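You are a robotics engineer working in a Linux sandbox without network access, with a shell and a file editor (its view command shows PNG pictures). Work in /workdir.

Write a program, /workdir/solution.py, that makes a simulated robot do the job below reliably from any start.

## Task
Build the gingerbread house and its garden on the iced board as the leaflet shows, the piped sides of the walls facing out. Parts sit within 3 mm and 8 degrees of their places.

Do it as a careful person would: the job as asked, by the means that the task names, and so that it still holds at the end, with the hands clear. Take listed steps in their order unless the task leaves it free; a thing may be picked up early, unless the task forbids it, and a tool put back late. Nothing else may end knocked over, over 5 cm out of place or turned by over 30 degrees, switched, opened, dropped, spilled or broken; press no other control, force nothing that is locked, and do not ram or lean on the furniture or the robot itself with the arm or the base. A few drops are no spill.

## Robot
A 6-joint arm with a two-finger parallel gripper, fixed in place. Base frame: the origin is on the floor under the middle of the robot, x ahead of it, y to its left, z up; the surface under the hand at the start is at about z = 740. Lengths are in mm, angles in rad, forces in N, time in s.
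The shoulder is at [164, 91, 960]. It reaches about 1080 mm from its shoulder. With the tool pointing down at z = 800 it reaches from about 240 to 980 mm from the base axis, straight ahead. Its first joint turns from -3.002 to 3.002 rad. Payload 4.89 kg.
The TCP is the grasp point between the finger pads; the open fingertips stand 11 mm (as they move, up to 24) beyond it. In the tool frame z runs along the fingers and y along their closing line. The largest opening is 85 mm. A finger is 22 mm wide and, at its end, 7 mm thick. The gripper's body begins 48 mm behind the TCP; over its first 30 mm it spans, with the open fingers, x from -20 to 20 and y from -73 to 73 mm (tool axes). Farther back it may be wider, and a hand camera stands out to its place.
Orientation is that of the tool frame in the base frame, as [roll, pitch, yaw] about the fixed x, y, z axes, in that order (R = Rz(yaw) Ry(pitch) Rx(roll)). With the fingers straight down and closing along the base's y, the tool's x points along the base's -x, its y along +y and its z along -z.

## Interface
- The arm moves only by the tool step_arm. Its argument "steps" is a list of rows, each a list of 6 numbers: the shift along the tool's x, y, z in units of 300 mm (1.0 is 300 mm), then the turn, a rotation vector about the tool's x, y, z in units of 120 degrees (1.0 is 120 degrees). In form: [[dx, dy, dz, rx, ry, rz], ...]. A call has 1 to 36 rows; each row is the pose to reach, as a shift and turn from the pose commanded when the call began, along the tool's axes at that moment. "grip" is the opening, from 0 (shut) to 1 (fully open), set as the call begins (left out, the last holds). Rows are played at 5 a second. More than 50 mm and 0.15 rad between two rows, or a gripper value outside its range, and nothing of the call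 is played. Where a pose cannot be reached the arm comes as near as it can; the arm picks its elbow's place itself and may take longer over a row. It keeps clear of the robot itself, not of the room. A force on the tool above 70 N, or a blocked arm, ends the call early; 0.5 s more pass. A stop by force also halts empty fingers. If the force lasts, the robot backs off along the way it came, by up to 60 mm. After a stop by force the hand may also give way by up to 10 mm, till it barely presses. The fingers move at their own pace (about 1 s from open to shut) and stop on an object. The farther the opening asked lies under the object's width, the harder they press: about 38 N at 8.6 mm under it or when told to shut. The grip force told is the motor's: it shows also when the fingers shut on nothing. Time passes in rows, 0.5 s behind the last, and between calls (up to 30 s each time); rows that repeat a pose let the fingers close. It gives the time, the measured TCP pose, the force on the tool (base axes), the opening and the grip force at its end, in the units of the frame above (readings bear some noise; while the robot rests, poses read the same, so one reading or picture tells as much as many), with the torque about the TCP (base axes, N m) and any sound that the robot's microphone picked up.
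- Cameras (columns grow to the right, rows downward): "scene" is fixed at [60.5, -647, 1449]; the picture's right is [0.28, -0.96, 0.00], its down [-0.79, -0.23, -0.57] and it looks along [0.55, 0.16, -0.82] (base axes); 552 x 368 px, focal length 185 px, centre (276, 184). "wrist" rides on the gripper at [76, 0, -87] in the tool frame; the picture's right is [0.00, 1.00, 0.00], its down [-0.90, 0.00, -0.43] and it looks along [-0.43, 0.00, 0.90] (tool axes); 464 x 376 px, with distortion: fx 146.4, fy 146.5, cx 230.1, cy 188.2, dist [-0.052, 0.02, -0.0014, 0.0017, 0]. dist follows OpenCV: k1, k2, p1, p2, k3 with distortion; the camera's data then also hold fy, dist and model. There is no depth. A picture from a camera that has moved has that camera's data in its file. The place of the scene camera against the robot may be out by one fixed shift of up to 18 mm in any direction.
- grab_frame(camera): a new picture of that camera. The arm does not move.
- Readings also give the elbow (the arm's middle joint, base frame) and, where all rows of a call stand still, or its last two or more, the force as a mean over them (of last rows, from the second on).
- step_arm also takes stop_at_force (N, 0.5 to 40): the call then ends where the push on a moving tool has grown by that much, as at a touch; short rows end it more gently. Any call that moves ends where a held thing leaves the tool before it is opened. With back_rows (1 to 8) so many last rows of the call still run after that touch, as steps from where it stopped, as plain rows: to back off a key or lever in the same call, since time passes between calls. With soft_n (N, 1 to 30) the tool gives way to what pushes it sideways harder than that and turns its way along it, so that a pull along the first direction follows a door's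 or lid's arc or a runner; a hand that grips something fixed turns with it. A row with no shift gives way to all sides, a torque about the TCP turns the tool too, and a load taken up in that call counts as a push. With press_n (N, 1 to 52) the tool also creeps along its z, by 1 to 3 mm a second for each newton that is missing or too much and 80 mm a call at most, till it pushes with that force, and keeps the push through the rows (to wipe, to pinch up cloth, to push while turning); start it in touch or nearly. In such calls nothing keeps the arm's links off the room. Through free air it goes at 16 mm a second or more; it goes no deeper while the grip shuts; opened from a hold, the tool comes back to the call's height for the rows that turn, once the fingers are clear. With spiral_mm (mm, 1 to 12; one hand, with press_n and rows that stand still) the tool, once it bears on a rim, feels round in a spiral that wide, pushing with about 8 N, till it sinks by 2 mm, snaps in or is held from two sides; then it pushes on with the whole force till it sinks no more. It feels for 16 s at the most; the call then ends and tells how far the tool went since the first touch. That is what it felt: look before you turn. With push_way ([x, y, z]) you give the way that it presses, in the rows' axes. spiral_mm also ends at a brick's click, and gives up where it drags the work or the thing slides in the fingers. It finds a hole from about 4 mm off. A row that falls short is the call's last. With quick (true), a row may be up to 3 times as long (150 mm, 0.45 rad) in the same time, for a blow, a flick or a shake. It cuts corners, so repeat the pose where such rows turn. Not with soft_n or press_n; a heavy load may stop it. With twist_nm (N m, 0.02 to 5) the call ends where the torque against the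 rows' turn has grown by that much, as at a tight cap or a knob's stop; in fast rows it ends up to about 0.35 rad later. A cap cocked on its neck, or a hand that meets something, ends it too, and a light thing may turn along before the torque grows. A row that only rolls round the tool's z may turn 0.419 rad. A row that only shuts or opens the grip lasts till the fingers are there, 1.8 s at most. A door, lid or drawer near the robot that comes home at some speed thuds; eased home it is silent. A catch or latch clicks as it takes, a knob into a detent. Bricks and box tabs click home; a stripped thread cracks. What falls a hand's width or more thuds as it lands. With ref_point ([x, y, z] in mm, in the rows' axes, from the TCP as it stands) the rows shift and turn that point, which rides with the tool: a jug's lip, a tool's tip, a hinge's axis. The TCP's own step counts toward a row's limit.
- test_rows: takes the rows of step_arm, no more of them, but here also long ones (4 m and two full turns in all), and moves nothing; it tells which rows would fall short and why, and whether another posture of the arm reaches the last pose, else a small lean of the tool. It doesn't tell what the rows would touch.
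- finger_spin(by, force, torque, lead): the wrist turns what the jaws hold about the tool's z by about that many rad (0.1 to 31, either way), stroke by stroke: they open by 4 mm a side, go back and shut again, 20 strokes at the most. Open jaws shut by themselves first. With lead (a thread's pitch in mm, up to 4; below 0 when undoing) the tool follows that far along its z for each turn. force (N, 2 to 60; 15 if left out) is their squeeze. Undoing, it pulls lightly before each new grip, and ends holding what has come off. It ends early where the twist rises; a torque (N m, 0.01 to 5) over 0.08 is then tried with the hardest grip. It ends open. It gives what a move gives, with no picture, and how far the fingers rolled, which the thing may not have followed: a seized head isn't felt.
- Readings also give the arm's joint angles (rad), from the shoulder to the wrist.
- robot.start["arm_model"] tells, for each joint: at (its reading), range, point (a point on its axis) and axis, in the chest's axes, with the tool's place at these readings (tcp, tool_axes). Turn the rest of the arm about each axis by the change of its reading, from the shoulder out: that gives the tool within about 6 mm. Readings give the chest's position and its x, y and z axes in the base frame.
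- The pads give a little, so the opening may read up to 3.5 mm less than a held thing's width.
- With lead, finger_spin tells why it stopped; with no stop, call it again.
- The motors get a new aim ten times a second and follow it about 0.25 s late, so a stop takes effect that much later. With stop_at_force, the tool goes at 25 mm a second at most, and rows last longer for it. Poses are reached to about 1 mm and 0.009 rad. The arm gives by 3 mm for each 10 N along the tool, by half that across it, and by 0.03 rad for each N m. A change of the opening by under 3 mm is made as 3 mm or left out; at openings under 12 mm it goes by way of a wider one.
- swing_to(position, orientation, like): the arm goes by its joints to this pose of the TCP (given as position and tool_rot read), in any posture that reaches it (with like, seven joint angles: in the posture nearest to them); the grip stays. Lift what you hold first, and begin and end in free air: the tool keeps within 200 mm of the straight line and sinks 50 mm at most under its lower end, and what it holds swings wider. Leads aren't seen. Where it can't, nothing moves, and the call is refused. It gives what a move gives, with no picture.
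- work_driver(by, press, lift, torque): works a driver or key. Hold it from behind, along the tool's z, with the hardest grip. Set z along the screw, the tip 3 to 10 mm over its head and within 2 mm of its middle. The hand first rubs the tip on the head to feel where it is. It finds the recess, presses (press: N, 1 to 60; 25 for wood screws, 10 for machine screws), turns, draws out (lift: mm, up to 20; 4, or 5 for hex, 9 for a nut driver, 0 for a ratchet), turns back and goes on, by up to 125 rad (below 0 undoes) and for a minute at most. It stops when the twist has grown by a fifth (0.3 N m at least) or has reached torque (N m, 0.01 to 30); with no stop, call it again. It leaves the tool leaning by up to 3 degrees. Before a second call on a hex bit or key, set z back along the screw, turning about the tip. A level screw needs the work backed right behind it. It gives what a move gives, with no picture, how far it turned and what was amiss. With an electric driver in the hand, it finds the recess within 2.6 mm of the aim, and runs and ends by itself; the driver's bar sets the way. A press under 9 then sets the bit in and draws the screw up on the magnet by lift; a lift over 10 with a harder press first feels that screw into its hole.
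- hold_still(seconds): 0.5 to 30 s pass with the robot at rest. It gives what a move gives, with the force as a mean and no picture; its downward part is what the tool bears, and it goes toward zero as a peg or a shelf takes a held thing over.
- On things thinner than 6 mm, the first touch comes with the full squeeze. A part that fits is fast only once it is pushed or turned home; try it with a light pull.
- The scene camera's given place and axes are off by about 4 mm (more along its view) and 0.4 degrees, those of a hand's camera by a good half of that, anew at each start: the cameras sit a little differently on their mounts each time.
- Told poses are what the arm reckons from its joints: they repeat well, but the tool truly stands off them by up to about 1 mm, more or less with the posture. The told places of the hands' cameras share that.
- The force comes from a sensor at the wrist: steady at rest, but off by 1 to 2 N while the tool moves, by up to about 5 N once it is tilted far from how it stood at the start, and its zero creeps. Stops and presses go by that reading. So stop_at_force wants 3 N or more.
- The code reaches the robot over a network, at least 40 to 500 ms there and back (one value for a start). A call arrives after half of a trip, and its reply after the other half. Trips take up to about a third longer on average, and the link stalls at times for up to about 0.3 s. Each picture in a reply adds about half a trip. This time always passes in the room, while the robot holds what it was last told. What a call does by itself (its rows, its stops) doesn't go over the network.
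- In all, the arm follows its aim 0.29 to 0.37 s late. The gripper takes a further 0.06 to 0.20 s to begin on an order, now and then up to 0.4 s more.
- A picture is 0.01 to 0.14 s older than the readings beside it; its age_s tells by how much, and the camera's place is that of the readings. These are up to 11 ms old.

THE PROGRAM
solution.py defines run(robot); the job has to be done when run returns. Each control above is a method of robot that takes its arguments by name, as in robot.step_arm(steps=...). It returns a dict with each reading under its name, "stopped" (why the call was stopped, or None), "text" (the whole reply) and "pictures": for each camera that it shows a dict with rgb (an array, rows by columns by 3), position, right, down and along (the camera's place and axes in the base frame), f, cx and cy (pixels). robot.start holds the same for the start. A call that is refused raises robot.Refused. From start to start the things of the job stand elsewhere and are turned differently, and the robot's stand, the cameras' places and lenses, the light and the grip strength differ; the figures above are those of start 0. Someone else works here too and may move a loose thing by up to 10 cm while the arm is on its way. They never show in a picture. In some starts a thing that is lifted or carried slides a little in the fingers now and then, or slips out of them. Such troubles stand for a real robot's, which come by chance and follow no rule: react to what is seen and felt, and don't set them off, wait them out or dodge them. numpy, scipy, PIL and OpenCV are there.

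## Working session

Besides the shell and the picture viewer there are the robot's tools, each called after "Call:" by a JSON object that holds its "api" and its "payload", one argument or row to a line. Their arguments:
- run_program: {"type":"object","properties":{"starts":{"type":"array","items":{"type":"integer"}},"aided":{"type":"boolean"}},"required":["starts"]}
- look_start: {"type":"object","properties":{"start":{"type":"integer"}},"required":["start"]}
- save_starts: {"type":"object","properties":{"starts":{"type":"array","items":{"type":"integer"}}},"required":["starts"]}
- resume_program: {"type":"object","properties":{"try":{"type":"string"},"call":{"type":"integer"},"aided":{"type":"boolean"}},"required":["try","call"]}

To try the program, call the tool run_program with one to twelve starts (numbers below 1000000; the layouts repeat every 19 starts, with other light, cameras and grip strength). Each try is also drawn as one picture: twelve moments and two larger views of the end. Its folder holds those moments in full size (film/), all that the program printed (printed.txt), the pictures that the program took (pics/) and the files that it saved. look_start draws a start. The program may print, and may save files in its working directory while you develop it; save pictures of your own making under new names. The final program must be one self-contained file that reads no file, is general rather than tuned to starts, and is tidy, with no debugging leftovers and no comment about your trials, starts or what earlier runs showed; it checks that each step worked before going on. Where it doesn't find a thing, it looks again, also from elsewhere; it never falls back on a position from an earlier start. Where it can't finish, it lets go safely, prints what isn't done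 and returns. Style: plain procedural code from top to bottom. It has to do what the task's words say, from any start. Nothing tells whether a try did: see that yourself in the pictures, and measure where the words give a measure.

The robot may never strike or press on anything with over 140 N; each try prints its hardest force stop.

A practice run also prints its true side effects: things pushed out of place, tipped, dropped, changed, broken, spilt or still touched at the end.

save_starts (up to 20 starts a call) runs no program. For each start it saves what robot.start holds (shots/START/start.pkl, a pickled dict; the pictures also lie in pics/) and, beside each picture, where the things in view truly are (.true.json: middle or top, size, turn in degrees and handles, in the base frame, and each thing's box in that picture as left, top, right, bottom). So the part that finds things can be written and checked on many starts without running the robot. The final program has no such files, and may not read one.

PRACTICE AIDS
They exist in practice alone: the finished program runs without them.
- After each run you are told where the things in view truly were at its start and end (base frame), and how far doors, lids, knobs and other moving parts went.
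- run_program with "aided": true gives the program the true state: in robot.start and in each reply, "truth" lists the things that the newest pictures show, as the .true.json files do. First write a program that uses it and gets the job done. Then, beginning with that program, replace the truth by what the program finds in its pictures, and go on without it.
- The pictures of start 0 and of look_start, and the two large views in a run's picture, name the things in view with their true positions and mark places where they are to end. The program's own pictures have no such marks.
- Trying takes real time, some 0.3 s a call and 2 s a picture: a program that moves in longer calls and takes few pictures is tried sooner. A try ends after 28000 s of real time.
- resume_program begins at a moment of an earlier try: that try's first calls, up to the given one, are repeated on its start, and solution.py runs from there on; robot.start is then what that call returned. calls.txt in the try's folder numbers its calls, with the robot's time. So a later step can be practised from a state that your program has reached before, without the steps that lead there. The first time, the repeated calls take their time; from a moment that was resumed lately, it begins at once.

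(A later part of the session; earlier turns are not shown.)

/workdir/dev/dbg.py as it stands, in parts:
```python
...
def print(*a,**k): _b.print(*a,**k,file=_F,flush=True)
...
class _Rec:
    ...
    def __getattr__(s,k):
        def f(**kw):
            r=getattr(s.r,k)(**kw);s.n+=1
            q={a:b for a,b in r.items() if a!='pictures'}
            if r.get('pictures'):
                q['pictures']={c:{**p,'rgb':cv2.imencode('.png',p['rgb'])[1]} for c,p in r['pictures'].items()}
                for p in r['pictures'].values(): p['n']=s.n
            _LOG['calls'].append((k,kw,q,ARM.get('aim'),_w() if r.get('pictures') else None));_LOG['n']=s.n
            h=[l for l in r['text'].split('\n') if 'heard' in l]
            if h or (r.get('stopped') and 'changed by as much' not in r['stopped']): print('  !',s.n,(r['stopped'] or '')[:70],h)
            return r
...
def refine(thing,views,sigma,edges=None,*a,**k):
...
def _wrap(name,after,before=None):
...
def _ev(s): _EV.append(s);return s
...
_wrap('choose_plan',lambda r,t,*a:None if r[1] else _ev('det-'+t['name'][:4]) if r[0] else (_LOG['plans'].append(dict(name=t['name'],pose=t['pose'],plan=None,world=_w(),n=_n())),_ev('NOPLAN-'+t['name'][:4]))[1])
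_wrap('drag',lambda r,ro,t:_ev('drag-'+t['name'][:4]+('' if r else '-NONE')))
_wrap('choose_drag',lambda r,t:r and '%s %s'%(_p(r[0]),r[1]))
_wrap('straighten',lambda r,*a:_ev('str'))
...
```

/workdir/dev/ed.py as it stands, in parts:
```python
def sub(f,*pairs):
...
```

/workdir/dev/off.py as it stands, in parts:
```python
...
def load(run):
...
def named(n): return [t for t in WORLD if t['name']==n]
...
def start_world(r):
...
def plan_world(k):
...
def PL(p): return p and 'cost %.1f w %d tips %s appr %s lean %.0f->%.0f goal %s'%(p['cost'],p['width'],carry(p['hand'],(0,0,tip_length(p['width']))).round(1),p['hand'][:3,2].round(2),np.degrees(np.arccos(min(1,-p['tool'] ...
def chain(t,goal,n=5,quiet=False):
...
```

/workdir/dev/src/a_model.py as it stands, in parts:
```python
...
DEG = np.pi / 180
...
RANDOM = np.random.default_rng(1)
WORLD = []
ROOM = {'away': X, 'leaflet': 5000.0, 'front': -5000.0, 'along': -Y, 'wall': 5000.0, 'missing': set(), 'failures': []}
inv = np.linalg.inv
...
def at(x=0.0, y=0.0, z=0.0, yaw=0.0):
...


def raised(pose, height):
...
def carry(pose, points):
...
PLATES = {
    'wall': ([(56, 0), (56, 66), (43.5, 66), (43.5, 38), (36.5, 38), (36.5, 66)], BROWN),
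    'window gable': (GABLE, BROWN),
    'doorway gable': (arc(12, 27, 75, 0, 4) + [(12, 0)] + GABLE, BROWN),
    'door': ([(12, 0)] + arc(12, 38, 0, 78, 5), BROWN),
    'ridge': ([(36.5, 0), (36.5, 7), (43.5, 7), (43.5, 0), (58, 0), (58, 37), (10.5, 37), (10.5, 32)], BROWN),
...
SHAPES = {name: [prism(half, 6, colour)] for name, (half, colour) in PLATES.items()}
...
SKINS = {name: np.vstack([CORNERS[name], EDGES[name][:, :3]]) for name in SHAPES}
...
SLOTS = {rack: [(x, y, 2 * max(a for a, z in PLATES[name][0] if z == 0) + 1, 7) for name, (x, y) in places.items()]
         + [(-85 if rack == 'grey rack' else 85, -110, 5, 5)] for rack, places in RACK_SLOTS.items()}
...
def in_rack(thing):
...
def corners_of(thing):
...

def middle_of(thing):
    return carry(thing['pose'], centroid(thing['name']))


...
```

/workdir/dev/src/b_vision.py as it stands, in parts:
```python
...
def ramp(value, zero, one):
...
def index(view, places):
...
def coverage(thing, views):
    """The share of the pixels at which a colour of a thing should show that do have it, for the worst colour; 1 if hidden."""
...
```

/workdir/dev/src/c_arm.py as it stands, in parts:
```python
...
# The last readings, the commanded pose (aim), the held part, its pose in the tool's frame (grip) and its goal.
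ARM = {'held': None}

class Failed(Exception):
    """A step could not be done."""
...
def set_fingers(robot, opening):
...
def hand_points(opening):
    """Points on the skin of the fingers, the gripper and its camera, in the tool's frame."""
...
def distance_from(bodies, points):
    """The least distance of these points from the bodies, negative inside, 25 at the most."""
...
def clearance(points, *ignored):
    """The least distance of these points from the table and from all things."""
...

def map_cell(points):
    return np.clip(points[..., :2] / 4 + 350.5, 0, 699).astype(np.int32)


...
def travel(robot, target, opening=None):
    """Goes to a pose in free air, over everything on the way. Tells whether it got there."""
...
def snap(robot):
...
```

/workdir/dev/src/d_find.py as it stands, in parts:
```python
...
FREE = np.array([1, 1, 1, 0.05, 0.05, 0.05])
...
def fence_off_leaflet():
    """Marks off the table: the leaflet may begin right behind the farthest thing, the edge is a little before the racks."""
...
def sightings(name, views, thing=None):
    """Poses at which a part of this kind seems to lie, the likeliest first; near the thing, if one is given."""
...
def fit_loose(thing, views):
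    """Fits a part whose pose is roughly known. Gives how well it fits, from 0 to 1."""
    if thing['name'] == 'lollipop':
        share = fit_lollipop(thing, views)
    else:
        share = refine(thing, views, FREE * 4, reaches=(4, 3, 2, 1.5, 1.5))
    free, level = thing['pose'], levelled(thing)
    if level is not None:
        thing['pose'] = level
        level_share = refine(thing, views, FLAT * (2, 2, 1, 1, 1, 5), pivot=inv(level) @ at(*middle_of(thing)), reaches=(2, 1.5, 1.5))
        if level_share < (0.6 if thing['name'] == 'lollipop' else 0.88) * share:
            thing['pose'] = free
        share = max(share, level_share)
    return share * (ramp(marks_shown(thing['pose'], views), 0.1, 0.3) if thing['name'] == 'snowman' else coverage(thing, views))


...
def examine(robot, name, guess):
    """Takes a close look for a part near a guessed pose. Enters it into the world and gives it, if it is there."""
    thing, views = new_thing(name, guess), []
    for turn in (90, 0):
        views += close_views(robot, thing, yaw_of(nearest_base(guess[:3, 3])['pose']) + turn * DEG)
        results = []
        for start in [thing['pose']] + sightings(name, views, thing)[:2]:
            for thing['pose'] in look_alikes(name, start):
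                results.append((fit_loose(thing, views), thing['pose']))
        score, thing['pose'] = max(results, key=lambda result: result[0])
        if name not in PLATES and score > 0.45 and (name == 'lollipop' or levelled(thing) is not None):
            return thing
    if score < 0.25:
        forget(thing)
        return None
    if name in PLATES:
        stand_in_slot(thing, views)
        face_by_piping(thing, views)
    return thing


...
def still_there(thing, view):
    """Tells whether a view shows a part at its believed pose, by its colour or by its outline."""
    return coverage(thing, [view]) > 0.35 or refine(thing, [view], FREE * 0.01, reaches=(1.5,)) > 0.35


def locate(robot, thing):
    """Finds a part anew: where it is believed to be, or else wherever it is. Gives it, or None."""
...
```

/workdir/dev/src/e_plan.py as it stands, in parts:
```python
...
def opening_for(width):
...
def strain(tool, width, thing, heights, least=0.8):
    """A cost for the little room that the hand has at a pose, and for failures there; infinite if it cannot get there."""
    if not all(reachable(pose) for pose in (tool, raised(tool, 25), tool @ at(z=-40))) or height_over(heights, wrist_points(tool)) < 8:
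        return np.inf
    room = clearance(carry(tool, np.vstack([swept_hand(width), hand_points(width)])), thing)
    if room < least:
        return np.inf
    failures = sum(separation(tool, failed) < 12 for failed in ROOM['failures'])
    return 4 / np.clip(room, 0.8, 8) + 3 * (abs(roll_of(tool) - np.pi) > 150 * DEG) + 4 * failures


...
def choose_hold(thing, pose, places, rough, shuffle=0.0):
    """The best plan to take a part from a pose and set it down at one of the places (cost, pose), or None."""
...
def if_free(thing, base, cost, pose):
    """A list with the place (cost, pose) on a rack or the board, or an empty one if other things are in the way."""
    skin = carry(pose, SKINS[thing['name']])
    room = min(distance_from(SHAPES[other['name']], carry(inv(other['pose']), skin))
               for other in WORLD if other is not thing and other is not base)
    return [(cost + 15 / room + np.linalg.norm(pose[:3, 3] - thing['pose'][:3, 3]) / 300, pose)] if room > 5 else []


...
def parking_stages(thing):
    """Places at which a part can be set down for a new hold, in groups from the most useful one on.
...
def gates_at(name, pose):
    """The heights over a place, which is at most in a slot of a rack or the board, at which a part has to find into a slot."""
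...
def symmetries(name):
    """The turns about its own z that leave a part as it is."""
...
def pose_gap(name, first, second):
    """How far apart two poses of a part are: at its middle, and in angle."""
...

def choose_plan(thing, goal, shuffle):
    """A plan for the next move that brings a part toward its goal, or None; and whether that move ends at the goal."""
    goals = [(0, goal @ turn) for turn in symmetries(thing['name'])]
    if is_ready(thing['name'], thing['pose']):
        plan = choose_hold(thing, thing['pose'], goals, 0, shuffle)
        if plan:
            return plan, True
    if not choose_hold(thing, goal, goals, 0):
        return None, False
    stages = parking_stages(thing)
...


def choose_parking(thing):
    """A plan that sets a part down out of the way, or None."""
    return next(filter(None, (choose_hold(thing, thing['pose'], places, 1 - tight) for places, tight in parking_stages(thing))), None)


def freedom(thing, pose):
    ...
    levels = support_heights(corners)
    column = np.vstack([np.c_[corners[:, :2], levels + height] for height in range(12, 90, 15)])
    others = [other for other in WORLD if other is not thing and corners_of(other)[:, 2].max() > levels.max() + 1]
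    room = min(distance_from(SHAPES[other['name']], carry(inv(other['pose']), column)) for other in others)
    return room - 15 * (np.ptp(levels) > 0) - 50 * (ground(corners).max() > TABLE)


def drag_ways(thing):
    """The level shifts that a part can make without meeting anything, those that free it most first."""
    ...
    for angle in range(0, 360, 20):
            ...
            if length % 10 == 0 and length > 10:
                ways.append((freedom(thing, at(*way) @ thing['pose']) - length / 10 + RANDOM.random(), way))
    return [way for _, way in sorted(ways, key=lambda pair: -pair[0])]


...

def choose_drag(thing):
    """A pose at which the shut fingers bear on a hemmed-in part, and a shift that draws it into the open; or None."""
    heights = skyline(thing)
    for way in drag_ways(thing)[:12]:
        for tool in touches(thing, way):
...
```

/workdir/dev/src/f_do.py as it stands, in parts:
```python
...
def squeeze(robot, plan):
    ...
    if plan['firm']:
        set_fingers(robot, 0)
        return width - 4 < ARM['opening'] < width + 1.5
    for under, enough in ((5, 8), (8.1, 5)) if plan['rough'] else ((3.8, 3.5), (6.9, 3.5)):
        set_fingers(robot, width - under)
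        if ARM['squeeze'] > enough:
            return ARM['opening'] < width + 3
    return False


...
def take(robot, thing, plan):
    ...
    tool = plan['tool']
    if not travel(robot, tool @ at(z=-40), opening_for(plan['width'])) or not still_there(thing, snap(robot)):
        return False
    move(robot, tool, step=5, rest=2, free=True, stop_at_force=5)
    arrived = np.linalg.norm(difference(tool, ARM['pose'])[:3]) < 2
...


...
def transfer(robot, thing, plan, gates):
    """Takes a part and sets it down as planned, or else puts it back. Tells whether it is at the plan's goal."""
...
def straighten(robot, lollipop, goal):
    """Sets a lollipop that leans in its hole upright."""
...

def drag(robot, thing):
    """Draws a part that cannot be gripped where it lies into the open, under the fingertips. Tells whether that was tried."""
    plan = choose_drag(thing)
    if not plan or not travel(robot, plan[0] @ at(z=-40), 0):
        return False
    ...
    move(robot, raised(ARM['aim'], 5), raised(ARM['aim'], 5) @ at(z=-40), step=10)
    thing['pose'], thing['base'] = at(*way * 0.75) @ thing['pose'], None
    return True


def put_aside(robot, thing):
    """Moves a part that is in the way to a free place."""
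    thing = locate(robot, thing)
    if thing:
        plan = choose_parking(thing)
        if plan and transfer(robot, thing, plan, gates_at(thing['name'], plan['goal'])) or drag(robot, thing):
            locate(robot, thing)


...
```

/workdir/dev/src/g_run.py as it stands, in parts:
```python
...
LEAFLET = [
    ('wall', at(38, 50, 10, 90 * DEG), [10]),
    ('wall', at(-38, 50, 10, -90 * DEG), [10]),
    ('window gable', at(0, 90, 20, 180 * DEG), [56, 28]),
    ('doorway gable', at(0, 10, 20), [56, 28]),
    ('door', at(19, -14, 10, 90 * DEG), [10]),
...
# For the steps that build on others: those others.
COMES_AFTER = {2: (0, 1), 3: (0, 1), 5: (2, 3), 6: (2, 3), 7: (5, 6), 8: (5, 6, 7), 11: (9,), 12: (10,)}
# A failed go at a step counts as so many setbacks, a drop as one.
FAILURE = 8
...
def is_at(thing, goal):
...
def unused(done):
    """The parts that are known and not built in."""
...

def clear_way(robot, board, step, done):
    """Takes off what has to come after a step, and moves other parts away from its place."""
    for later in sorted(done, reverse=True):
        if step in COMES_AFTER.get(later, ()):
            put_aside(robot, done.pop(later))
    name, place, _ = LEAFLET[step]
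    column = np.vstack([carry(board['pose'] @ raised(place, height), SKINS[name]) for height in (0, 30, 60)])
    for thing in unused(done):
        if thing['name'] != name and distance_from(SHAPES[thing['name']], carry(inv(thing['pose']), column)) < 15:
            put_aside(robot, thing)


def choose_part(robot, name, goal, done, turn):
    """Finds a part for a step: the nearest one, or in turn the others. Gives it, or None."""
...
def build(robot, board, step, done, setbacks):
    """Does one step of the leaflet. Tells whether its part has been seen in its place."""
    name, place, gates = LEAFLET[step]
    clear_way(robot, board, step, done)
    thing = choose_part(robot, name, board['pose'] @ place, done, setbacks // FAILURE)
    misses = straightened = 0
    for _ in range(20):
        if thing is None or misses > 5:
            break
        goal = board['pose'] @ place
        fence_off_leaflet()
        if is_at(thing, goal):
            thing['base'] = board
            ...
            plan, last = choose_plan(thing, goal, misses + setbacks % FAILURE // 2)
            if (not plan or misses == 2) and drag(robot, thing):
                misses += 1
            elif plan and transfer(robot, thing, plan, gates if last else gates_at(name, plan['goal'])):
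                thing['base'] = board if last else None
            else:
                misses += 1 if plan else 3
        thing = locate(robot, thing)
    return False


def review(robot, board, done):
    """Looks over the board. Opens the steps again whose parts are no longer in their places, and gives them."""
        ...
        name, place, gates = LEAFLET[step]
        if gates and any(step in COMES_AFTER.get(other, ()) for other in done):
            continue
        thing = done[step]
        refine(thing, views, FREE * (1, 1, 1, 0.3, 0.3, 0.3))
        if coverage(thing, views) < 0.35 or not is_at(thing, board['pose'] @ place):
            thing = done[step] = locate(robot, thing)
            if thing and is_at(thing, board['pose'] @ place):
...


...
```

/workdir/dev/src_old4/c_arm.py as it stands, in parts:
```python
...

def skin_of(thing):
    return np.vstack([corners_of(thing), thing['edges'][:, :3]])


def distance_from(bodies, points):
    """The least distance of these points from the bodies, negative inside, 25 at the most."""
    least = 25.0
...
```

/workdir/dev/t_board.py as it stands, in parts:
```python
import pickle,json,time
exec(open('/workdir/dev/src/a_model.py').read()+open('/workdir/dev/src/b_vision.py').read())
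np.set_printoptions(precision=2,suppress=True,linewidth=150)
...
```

```bash
cd /workdir && cat > /tmp/e.py <<'E'
exec(open('dev/ed.py').read())
sub('c_arm.py','''def map_cell(points):
''','''def part_gap(points, other):
    return distance_from(SHAPES[other['name']], carry(inv(other['pose']), points))


def gap_to_parts(points, ignored):
    """The least distance of these points from all parts but one."""
    return min(part_gap(points, other) for other in WORLD if other is not ignored and other['name'] not in SLOTS)


def column(points, heights=(0, 12, 25, 40, 60, 85)):
    """Points on their way straight up."""
    return np.vstack([points + height * Z for height in heights])


def map_cell(points):
''',
"ARM = {'held': None}","ARM = {'held': None, 'strength': 30.0}")
sub('a_model.py','''def middle_of(thing):
''','''def skin_of(thing):
    return carry(thing['pose'], SKINS[thing['name']])


def middle_of(thing):
''')
sub('d_find.py','''    return share * (ramp(marks_shown''','''    share *= 0.6 if gap_to_parts(skin_of(thing), thing) < -2.5 else 1
    return share * (ramp(marks_shown''',
'''        for start in [thing['pose']] + sightings(name, views, thing)[:2]:''','''        for start in [guess] + [thing['pose']] * (turn == 0) + sightings(name, views, thing)[:2]:''',
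'''    return coverage(thing, [view]) > 0.35 or refine''','''    return coverage(thing, [view]) > 0.25 or refine''')
sub('e_plan.py','''    if room < least:
        return np.inf
    failures''','''    if room < least or clearance(column(carry(tool, hand_points(width)), (15, 35, 60, 90)), thing) < min(least, 0):
        return np.inf
    failures''',
'''    room = min(distance_from(SHAPES[other['name']], carry(inv(other['pose']), skin))
               for other in WORLD if other is not thing and other is not base)
''','''    room = min(part_gap(skin, other) for other in WORLD if other is not thing and other is not base)
''',
'''def choose_plan(thing, goal, shuffle):
    """A plan for the next move that brings a part toward its goal, or None; and whether that move ends at the goal."""
    goals = [(0, goal @ turn) for turn in symmetries(thing['name'])]
''','''def is_covered(thing):
    """Tells whether a part would meet another on its way up."""
    return gap_to_parts(column(skin_of(thing)), thing) < min(gap_to_parts(skin_of(thing), thing), 0) - 2


def choose_plan(thing, goal, shuffle):
    """A plan for the next move that brings a part toward its goal, or None; and whether that move ends at the goal."""
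    goals = [(0, goal @ turn) for turn in symmetries(thing['name'])]
    if is_covered(thing):
        return None, False
''',
'''    """A plan that sets a part down out of the way, or None."""
    return next(filter(None, (choose_hold(thing, thing['pose'], places, 1 - tight) for places, tight in parking_stages(thing))), None)
''','''    """A plan that sets a part down well away from where it is, or None."""
    for places, tight in [] if is_covered(thing) else parking_stages(thing):
        places = [(cost, pose) for cost, pose in places if np.linalg.norm((pose - thing['pose'])[:3, 3]) > 130]
        plan = places and choose_hold(thing, thing['pose'], places, 1 - tight)
        if plan:
            return plan
    return None
''',
'''    column = np.vstack([np.c_[corners[:, :2], levels + height] for height in range(12, 90, 15)])
    others = [other for other in WORLD if other is not thing and corners_of(other)[:, 2].max() > levels.max() + 1]
    room = min(distance_from(SHAPES[other['name']], carry(inv(other['pose']), column)) for other in others)
''','''    above = column(np.c_[corners[:, :2], levels], range(12, 90, 15))
    room = min(part_gap(above, other) for other in WORLD if other is not thing and corners_of(other)[:, 2].max() > levels.max() + 1)
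''',
'''def drag_ways(thing):''','''def drag_ways(thing, shuffle):''',
"- length / 10 + RANDOM.random(), way))","- length / 10 + RANDOM.uniform(0, 1 + 8 * shuffle), way))",
"def choose_drag(thing):","def choose_drag(thing, shuffle):",
"for way in drag_ways(thing)[:12]:","for way in drag_ways(thing, shuffle)[:12]:")
sub('f_do.py','''        set_fingers(robot, 0)
        return width - 4 < ARM['opening'] < width + 1.5
    for under, enough in ((5, 8), (8.1, 5)) if plan['rough'] else ((3.8, 3.5), (6.9, 3.5)):
        set_fingers(robot, width - under)
        if ARM['squeeze'] > enough:
''','''        set_fingers(robot, 0)
        ARM['strength'] = max(ARM['squeeze'], 15)
        return width - 4 < ARM['opening'] < width + 1.5
    first = np.clip(1 + 100 / ARM['strength'], 3.8, 5.8) if plan['rough'] else 3.8
    for under, enough in ((first, 7 if plan['rough'] else 3.5), (first + 3.1, 3.5)):
        set_fingers(robot, width - under)
        if ARM['squeeze'] > enough:
''',
'''    if not travel(robot, tool @ at(z=-40), opening_for(plan['width'])) or not still_there(thing, snap(robot)):
        return False
''','''    if not travel(robot, tool @ at(z=-40), opening_for(plan['width'])):
        return False
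    seen_twice = any(np.linalg.norm((tool - failed)[:3, 3]) < 25 for failed in ROOM['failures'])
    if not seen_twice and not still_there(thing, snap(robot)):
        return False
''',
"def drag(robot, thing):","def drag(robot, thing, shuffle):",
"    plan = choose_drag(thing)\n","    plan = choose_drag(thing, shuffle)\n",
'''    thing['pose'], thing['base'] = at(*way * 0.75) @ thing['pose'], None
''','''    thing['pose'], thing['base'] = at(*way * 0.75) @ thing['pose'], None
    ROOM['failures'].append(tool)
''',
'''    """Moves a part that is in the way to a free place."""
    thing = locate(robot, thing)
    if thing:
        plan = choose_parking(thing)
        if plan and transfer(robot, thing, plan, gates_at(thing['name'], plan['goal'])) or drag(robot, thing):
            locate(robot, thing)
''','''    """Moves a part that is in the way to a free place, or at least draws it away if it lies loose."""
    thing = locate(robot, thing)
    plan = thing and choose_parking(thing)
    if plan:
        transfer(robot, thing, plan, gates_at(thing['name'], plan['goal']))
    if plan or thing and not thing['base'] and drag(robot, thing, 1):
        locate(robot, thing)
''')
sub('g_run.py',"5: (2, 3), 6: (2, 3)","5: (2, 3, 4), 6: (2, 3)",
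'''def clear_way(robot, board, step, done):''','''def is_built_on(step, done):
    return any(step in COMES_AFTER.get(other, ()) for other in done)


def clear_way(robot, board, step, done):''',
'''    for later in sorted(done, reverse=True):
        if step in COMES_AFTER.get(later, ()):
            put_aside(robot, done.pop(later))
    name, place, _ = LEAFLET[step]
    column = np.vstack([carry(board['pose'] @ raised(place, height), SKINS[name]) for height in (0, 30, 60)])
    for thing in unused(done):
        if thing['name'] != name and distance_from(SHAPES[thing['name']], carry(inv(thing['pose']), column)) < 15:
            put_aside(robot, thing)
''','''    later = {step}
    for other, earlier in COMES_AFTER.items():
        if later.intersection(earlier):
            later.add(other)
    for other in sorted(later.intersection(done), reverse=True):
        put_aside(robot, done.pop(other))
    name, place, _ = LEAFLET[step]
    way_in = column(carry(board['pose'] @ place, SKINS[name]))
    for thing in unused(done):
        if thing['name'] != name and part_gap(way_in, thing) < 15:
            put_aside(robot, thing)


def make_room(robot, thing, done, misses):
    """Frees a part that cannot be gripped: takes the nearest other part away, or draws it into the open.

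    What is built in already is taken away only after drawing has not helped.
    """
    built = {step: part for step, part in done.items() if misses > 1 and not is_built_on(step, done)}
    near = [(part_gap(column(skin_of(thing)), other), other) for other in unused(done) + list(built.values()) if other is not thing]
    for gap, other in sorted(near, key=lambda pair: pair[0]):
        if gap < 20 and choose_parking(other):
            for step in [step for step in built if built[step] is other]:
                del done[step]
            return put_aside(robot, other)
    drag(robot, thing, misses)
''',
'''    for _ in range(20):
        if thing is None or misses > 5:
            break
        goal = board['pose'] @ place
        fence_off_leaflet()
''','''    for _ in range(14):
        if thing is None or misses > 5:
            break
        goal, before = board['pose'] @ place, misses
        fence_off_leaflet()
''',
'''            if (not plan or misses == 2) and drag(robot, thing):
                misses += 1
            elif plan and transfer(robot, thing, plan, gates if last else gates_at(name, plan['goal'])):
                thing['base'] = board if last else None
            else:
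                misses += 1 if plan else 3
        thing = locate(robot, thing)
''','''            if not plan or misses == 3 and not in_rack(thing):
                make_room(robot, thing, done, misses)
                misses += 1
            elif transfer(robot, thing, plan, gates if last else gates_at(name, plan['goal'])):
                thing['base'] = board if last else None
            else:
                misses += 1
        thing = locate(robot, thing)
        if (misses > before or thing is None or thing['base'] is None and last) and review(robot, board, done):
            break
''',
'''    misses = straightened = 0
''','''    misses = straightened = 0
    last = False
''',
'''        if gates and any(step in COMES_AFTER.get(other, ()) for other in done):
            continue
        thing = done[step]
        refine(thing, views, FREE * (1, 1, 1, 0.3, 0.3, 0.3))
        if coverage(thing, views) < 0.35 or not is_at(thing, board['pose'] @ place):
''','''        if name in PLATES and name != 'door' and is_built_on(step, done):
            continue
        thing = done[step]
        share = refine(thing, views, FREE * (1, 1, 1, 0.3, 0.3, 0.3))
        if share < 0.2 or coverage(thing, views) < 0.3 or not is_at(thing, board['pose'] @ place):
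''',
'''        name, place, gates = LEAFLET[step]
        if name in PLATES and''','''        name, place, _ = LEAFLET[step]
        if name in PLATES and''')
sub('../dbg.py',"_wrap('drag',lambda r,ro,t:","_wrap('make_room',lambda r,*a:None,lambda ro,t,*a:print('  ',_ev('room-'+t['name'][:4])))\n_wrap('drag',lambda r,ro,t,*a:",
"_wrap('choose_drag',lambda r,t:","_wrap('choose_drag',lambda r,t,*a:",
"            r=getattr(s.r,k)(**kw);s.n+=1\n","            if s.n==globals().get('_CAP'): s.n+=1; raise Failed('cap')\n            r=getattr(s.r,k)(**kw);s.n+=1\n")
E
python /tmp/e.py; sed -n '/^def build(/,/^def stop_safely/p' dev/src/g_run.py
```

```text
def build(robot, board, step, done, setbacks):
    """Does one step of the leaflet. Tells whether its part has been seen in its place."""
    name, place, gates = LEAFLET[step]
    clear_way(robot, board, step, done)
    thing = choose_part(robot, name, board['pose'] @ place, done, setbacks // FAILURE)
    misses = straightened = 0
    last = False
    for _ in range(14):
        if thing is None or misses > 5:
            break
        goal, before = board['pose'] @ place, misses
        fence_off_leaflet()
        if is_at(thing, goal):
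            thing['base'] = board
            if name != 'lollipop' or straightened == 2 or pose_gap(name, thing['pose'], goal)[1] < 2.5 * DEG:
                done[step] = thing
                return True
            straighten(robot, thing, goal)
            straightened += 1
        else:
            plan, last = choose_plan(thing, goal, misses + setbacks % FAILURE // 2)
            if not plan or misses == 3 and not in_rack(thing):
                make_room(robot, thing, done, misses)
                misses += 1
            elif transfer(robot, thing, plan, gates if last else gates_at(name, plan['goal'])):
                thing['base'] = board if last else None
            else:
                misses += 1
        thing = locate(robot, thing)
        if (misses > before or thing is None or thing['base'] is None and last) and review(robot, board, done):
            break
    return False


def review(robot, board, done):
    """Looks over the board. Opens the steps again whose parts are no longer in their places, and gives them."""
    for _ in range(2):
        views = [view for y in (-70, 50)
                 for view in look_twice(robot, carry(board['pose'], (0, y, 0)), TABLE + 290, yaw_of(board['pose']) + np.pi / 2)]
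        if fit_base(board, views, 2) or not find_again(robot, board):
            break
    amiss = []
    for step in sorted(done, reverse=True):
        name, place, _ = LEAFLET[step]
        if name in PLATES and name != 'door' and is_built_on(step, done):
            continue
        thing = done[step]
        share = refine(thing, views, FREE * (1, 1, 1, 0.3, 0.3, 0.3))
        if share < 0.2 or coverage(thing, views) < 0.3 or not is_at(thing, board['pose'] @ place):
            thing = done[step] = locate(robot, thing)
            if thing and is_at(thing, board['pose'] @ place):
                thing['base'] = board
            else:
                del done[step]
                amiss.append(step)
    return amiss


def build_all(robot, done):
    """Follows the leaflet. A step that cannot be done at once is tried again after the others."""
    board, setbacks = survey(robot), np.zeros(len(LEAFLET), int)
    while True:
        steps = [step for step in range(len(LEAFLET)) if step not in done and setbacks[step] < 3 * FAILURE
                 and all(other in done for other in COMES_AFTER.get(step, ()))]
        step = min(steps, key=lambda step: setbacks[step] // FAILURE, default=None)
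        try:
            if not steps:
                amiss = review(robot, board, done)
                if not amiss:
                    return
                setbacks[amiss] += FAILURE // 2
            elif not build(robot, board, step, done, setbacks[step]):
                setbacks[step] += FAILURE
        except Dropped:
            setbacks[step] += 1
            seek_dropped(robot)
            review(robot, board, done)


def stop_safely(robot):
```

```bash
cd /workdir && python - <<'E'
import re
s=open('dev/src/g_run.py').read()
a=s.index('def build(robot'); b=s.index('def review(')
s=s[:a]+'''def build(robot, board, step, done, setbacks):
    """Does one step of the leaflet. Tells whether its part has been seen in its place."""
    name, place, gates = LEAFLET[step]
    thing = clear_way(robot, board, step, done) and choose_part(robot, name, board['pose'] @ place, done, setbacks // FAILURE)
    misses = straightened = 0
    for _ in range(14):
        if not thing or misses > 5:
            break
        goal = board['pose'] @ place
        fence_off_leaflet()
        if is_at(thing, goal):
            thing['base'] = board
            if name != 'lollipop' or straightened == 2 or pose_gap(name, thing['pose'], goal)[1] < 2.5 * DEG:
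                done[step] = thing
                return True
            straighten(robot, thing, goal)
            thing, straightened = locate(robot, thing), straightened + 1
            continue
        plan, last = choose_plan(thing, goal, misses + setbacks % FAILURE // 2)
        if not plan or misses == 3 and not in_rack(thing):
            make_room(robot, thing, done, misses)
            moved = False
        else:
            moved = transfer(robot, thing, plan, gates if last else gates_at(name, plan['goal']))
        if moved and last:
            thing['base'] = board
        expected, thing = thing['pose'], locate(robot, thing)
        if not (moved and thing and pose_gap(name, thing['pose'], expected)[0] < 10):
            misses += 1
            if review(robot, board, done):
                break
    return False


'''+s[b:]
s=s.replace('''    """Takes off what has to come after a step, and moves other parts away from its place."""''','''    """Takes off what has to come after a step, and moves other parts away from its place. Tells whether that is free."""''')
s=s.replace('''            put_aside(robot, thing)


def make_room''','''            put_aside(robot, thing)
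    return all(thing['name'] == name or part_gap(way_in, thing) > 0 for thing in unused(done))


def make_room''')
open('dev/src/g_run.py','w').write(s)
E
echo "_CAP=1100" >> dev/x_inject.py
cat > /tmp/a.py <<'E'
exec(open('dev/off.py').read())
load('040_start266'); t=plan_world(103); board=named('board')[0]
print(is_covered(t), sorted((round(part_gap(column(skin_of(t)),o),1),o['name']) for o in WORLD if o is not t)[:4])
g=named('doorway gable')[0]; print(PL(choose_parking(g)))
# nominal chains in all recent worlds
for r in sys.argv[1:]:
    board=start_world(r); used=[]; out=[]
    for n,p,g in LEAFLET:
        goal=board['pose']@p
        t=min([t for t in named(n) if not any(t is u for u in used)],key=lambda s:np.linalg.norm(s['pose'][:3,3]-goal[:3,3])); used.append(t)
        d,ps=chain(t,goal,quiet=True); out.append('%s%s'%('' if d else 'FAIL'+n,'+'.join('%.0f'%q['cost'] for q in ps if q)))
        t['pose']=goal; t['base']=board
    print(r,' '.join(out),flush=True)
E
python /tmp/a.py 033_start247 033_start249 033_start251 033_start253 033_start254 022_start233 022_start239 > /tmp/f1.txt 2>&1 & python /tmp/a.py 033_start256 033_start257 033_start260 040_start267 040_start274 022_start244 > /tmp/f2.txt 2>&1; wait; cat /tmp/f1.txt; tail -n +3 /tmp/f2.txt
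```

```text
False [(np.float64(-2.8), 'doorway gable'), (np.float64(-2.2), 'blue rack'), (25.0, 'board'), (25.0, 'chimney')]
cost 4.9 w 6 tips [ 0.  0. 55.] appr [ 0.  0. -1.] lean 0->0 goal (169.3,-805.3,744.0 yaw -134.8 tilt 0.0)
033_start247 2 2 2 2 4 8 8 5 1 2 2 6 6 2 2 2 16 3 3 3
033_start249 2 2 3 2 4 8 8 5 1 2 2 6 6 2 2 2 3 13 3 3
033_start251 2 2 2 2 4 8 8 5 1 2 2 6 6 2 2 2 12 3 3 3
033_start253 2 2 2 2 4 8 8 5 4+9 2 2 6 6 2 2 2 12 FAILlollipop 3 3
033_start254 2 2 2 2 4 13 8 5 1 2 2 5 6 2 2 2 3 14 3 3
022_start233 2 2 2 2 4 8 8 5 1 2 2 6 6 2 2 2 12 18+13 3 3
022_start239 2 2 2 2 4 8 8 5 1 2 2 6 6 2 2 2 12 14+13 3 3
033_start256 2 2 2 2 4 13 8 5 1 2 2 5 6 2 2 2 13+13 3 3 3
033_start257 2 2 2 2 4 8 13 5 1 2 2 6 6 2 2 2 12 15+13 3 3
033_start260 2 2 2 2 4 8 8 5 3+7 2 2 6 6 2 2 2 12 16+13 3 3
040_start267 2 2 2 2 4 8 8 5 1 2 2 6 6 2 2 2 12 12+13 3 3
040_start274 2 2 2 2 4 8 8 5 4+9 2 2 6 6 2 2 2 3 3 3 3
022_start244 2 2 2 2 4 8 8 5 7 2 2 6 6 2 2 2 3 12 3 3
```

```bash
cd /workdir && wc -l dev/src/*.py && ls runs | tail -20
```

```text
  302 dev/src/a_model.py
  246 dev/src/b_vision.py
  292 dev/src/c_arm.py
  377 dev/src/d_find.py
  384 dev/src/e_plan.py
  233 dev/src/f_do.py
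  205 dev/src/g_run.py
 2039 total
033_start256
033_start257
033_start260
034_start253
035_start253
036_start266
036_start267
036_start269
036_start271
036_start274
036_start277
037_start266
037_start271
038_start271
039_start267
039_start274
040_start266
040_start267
040_start271
040_start274
```

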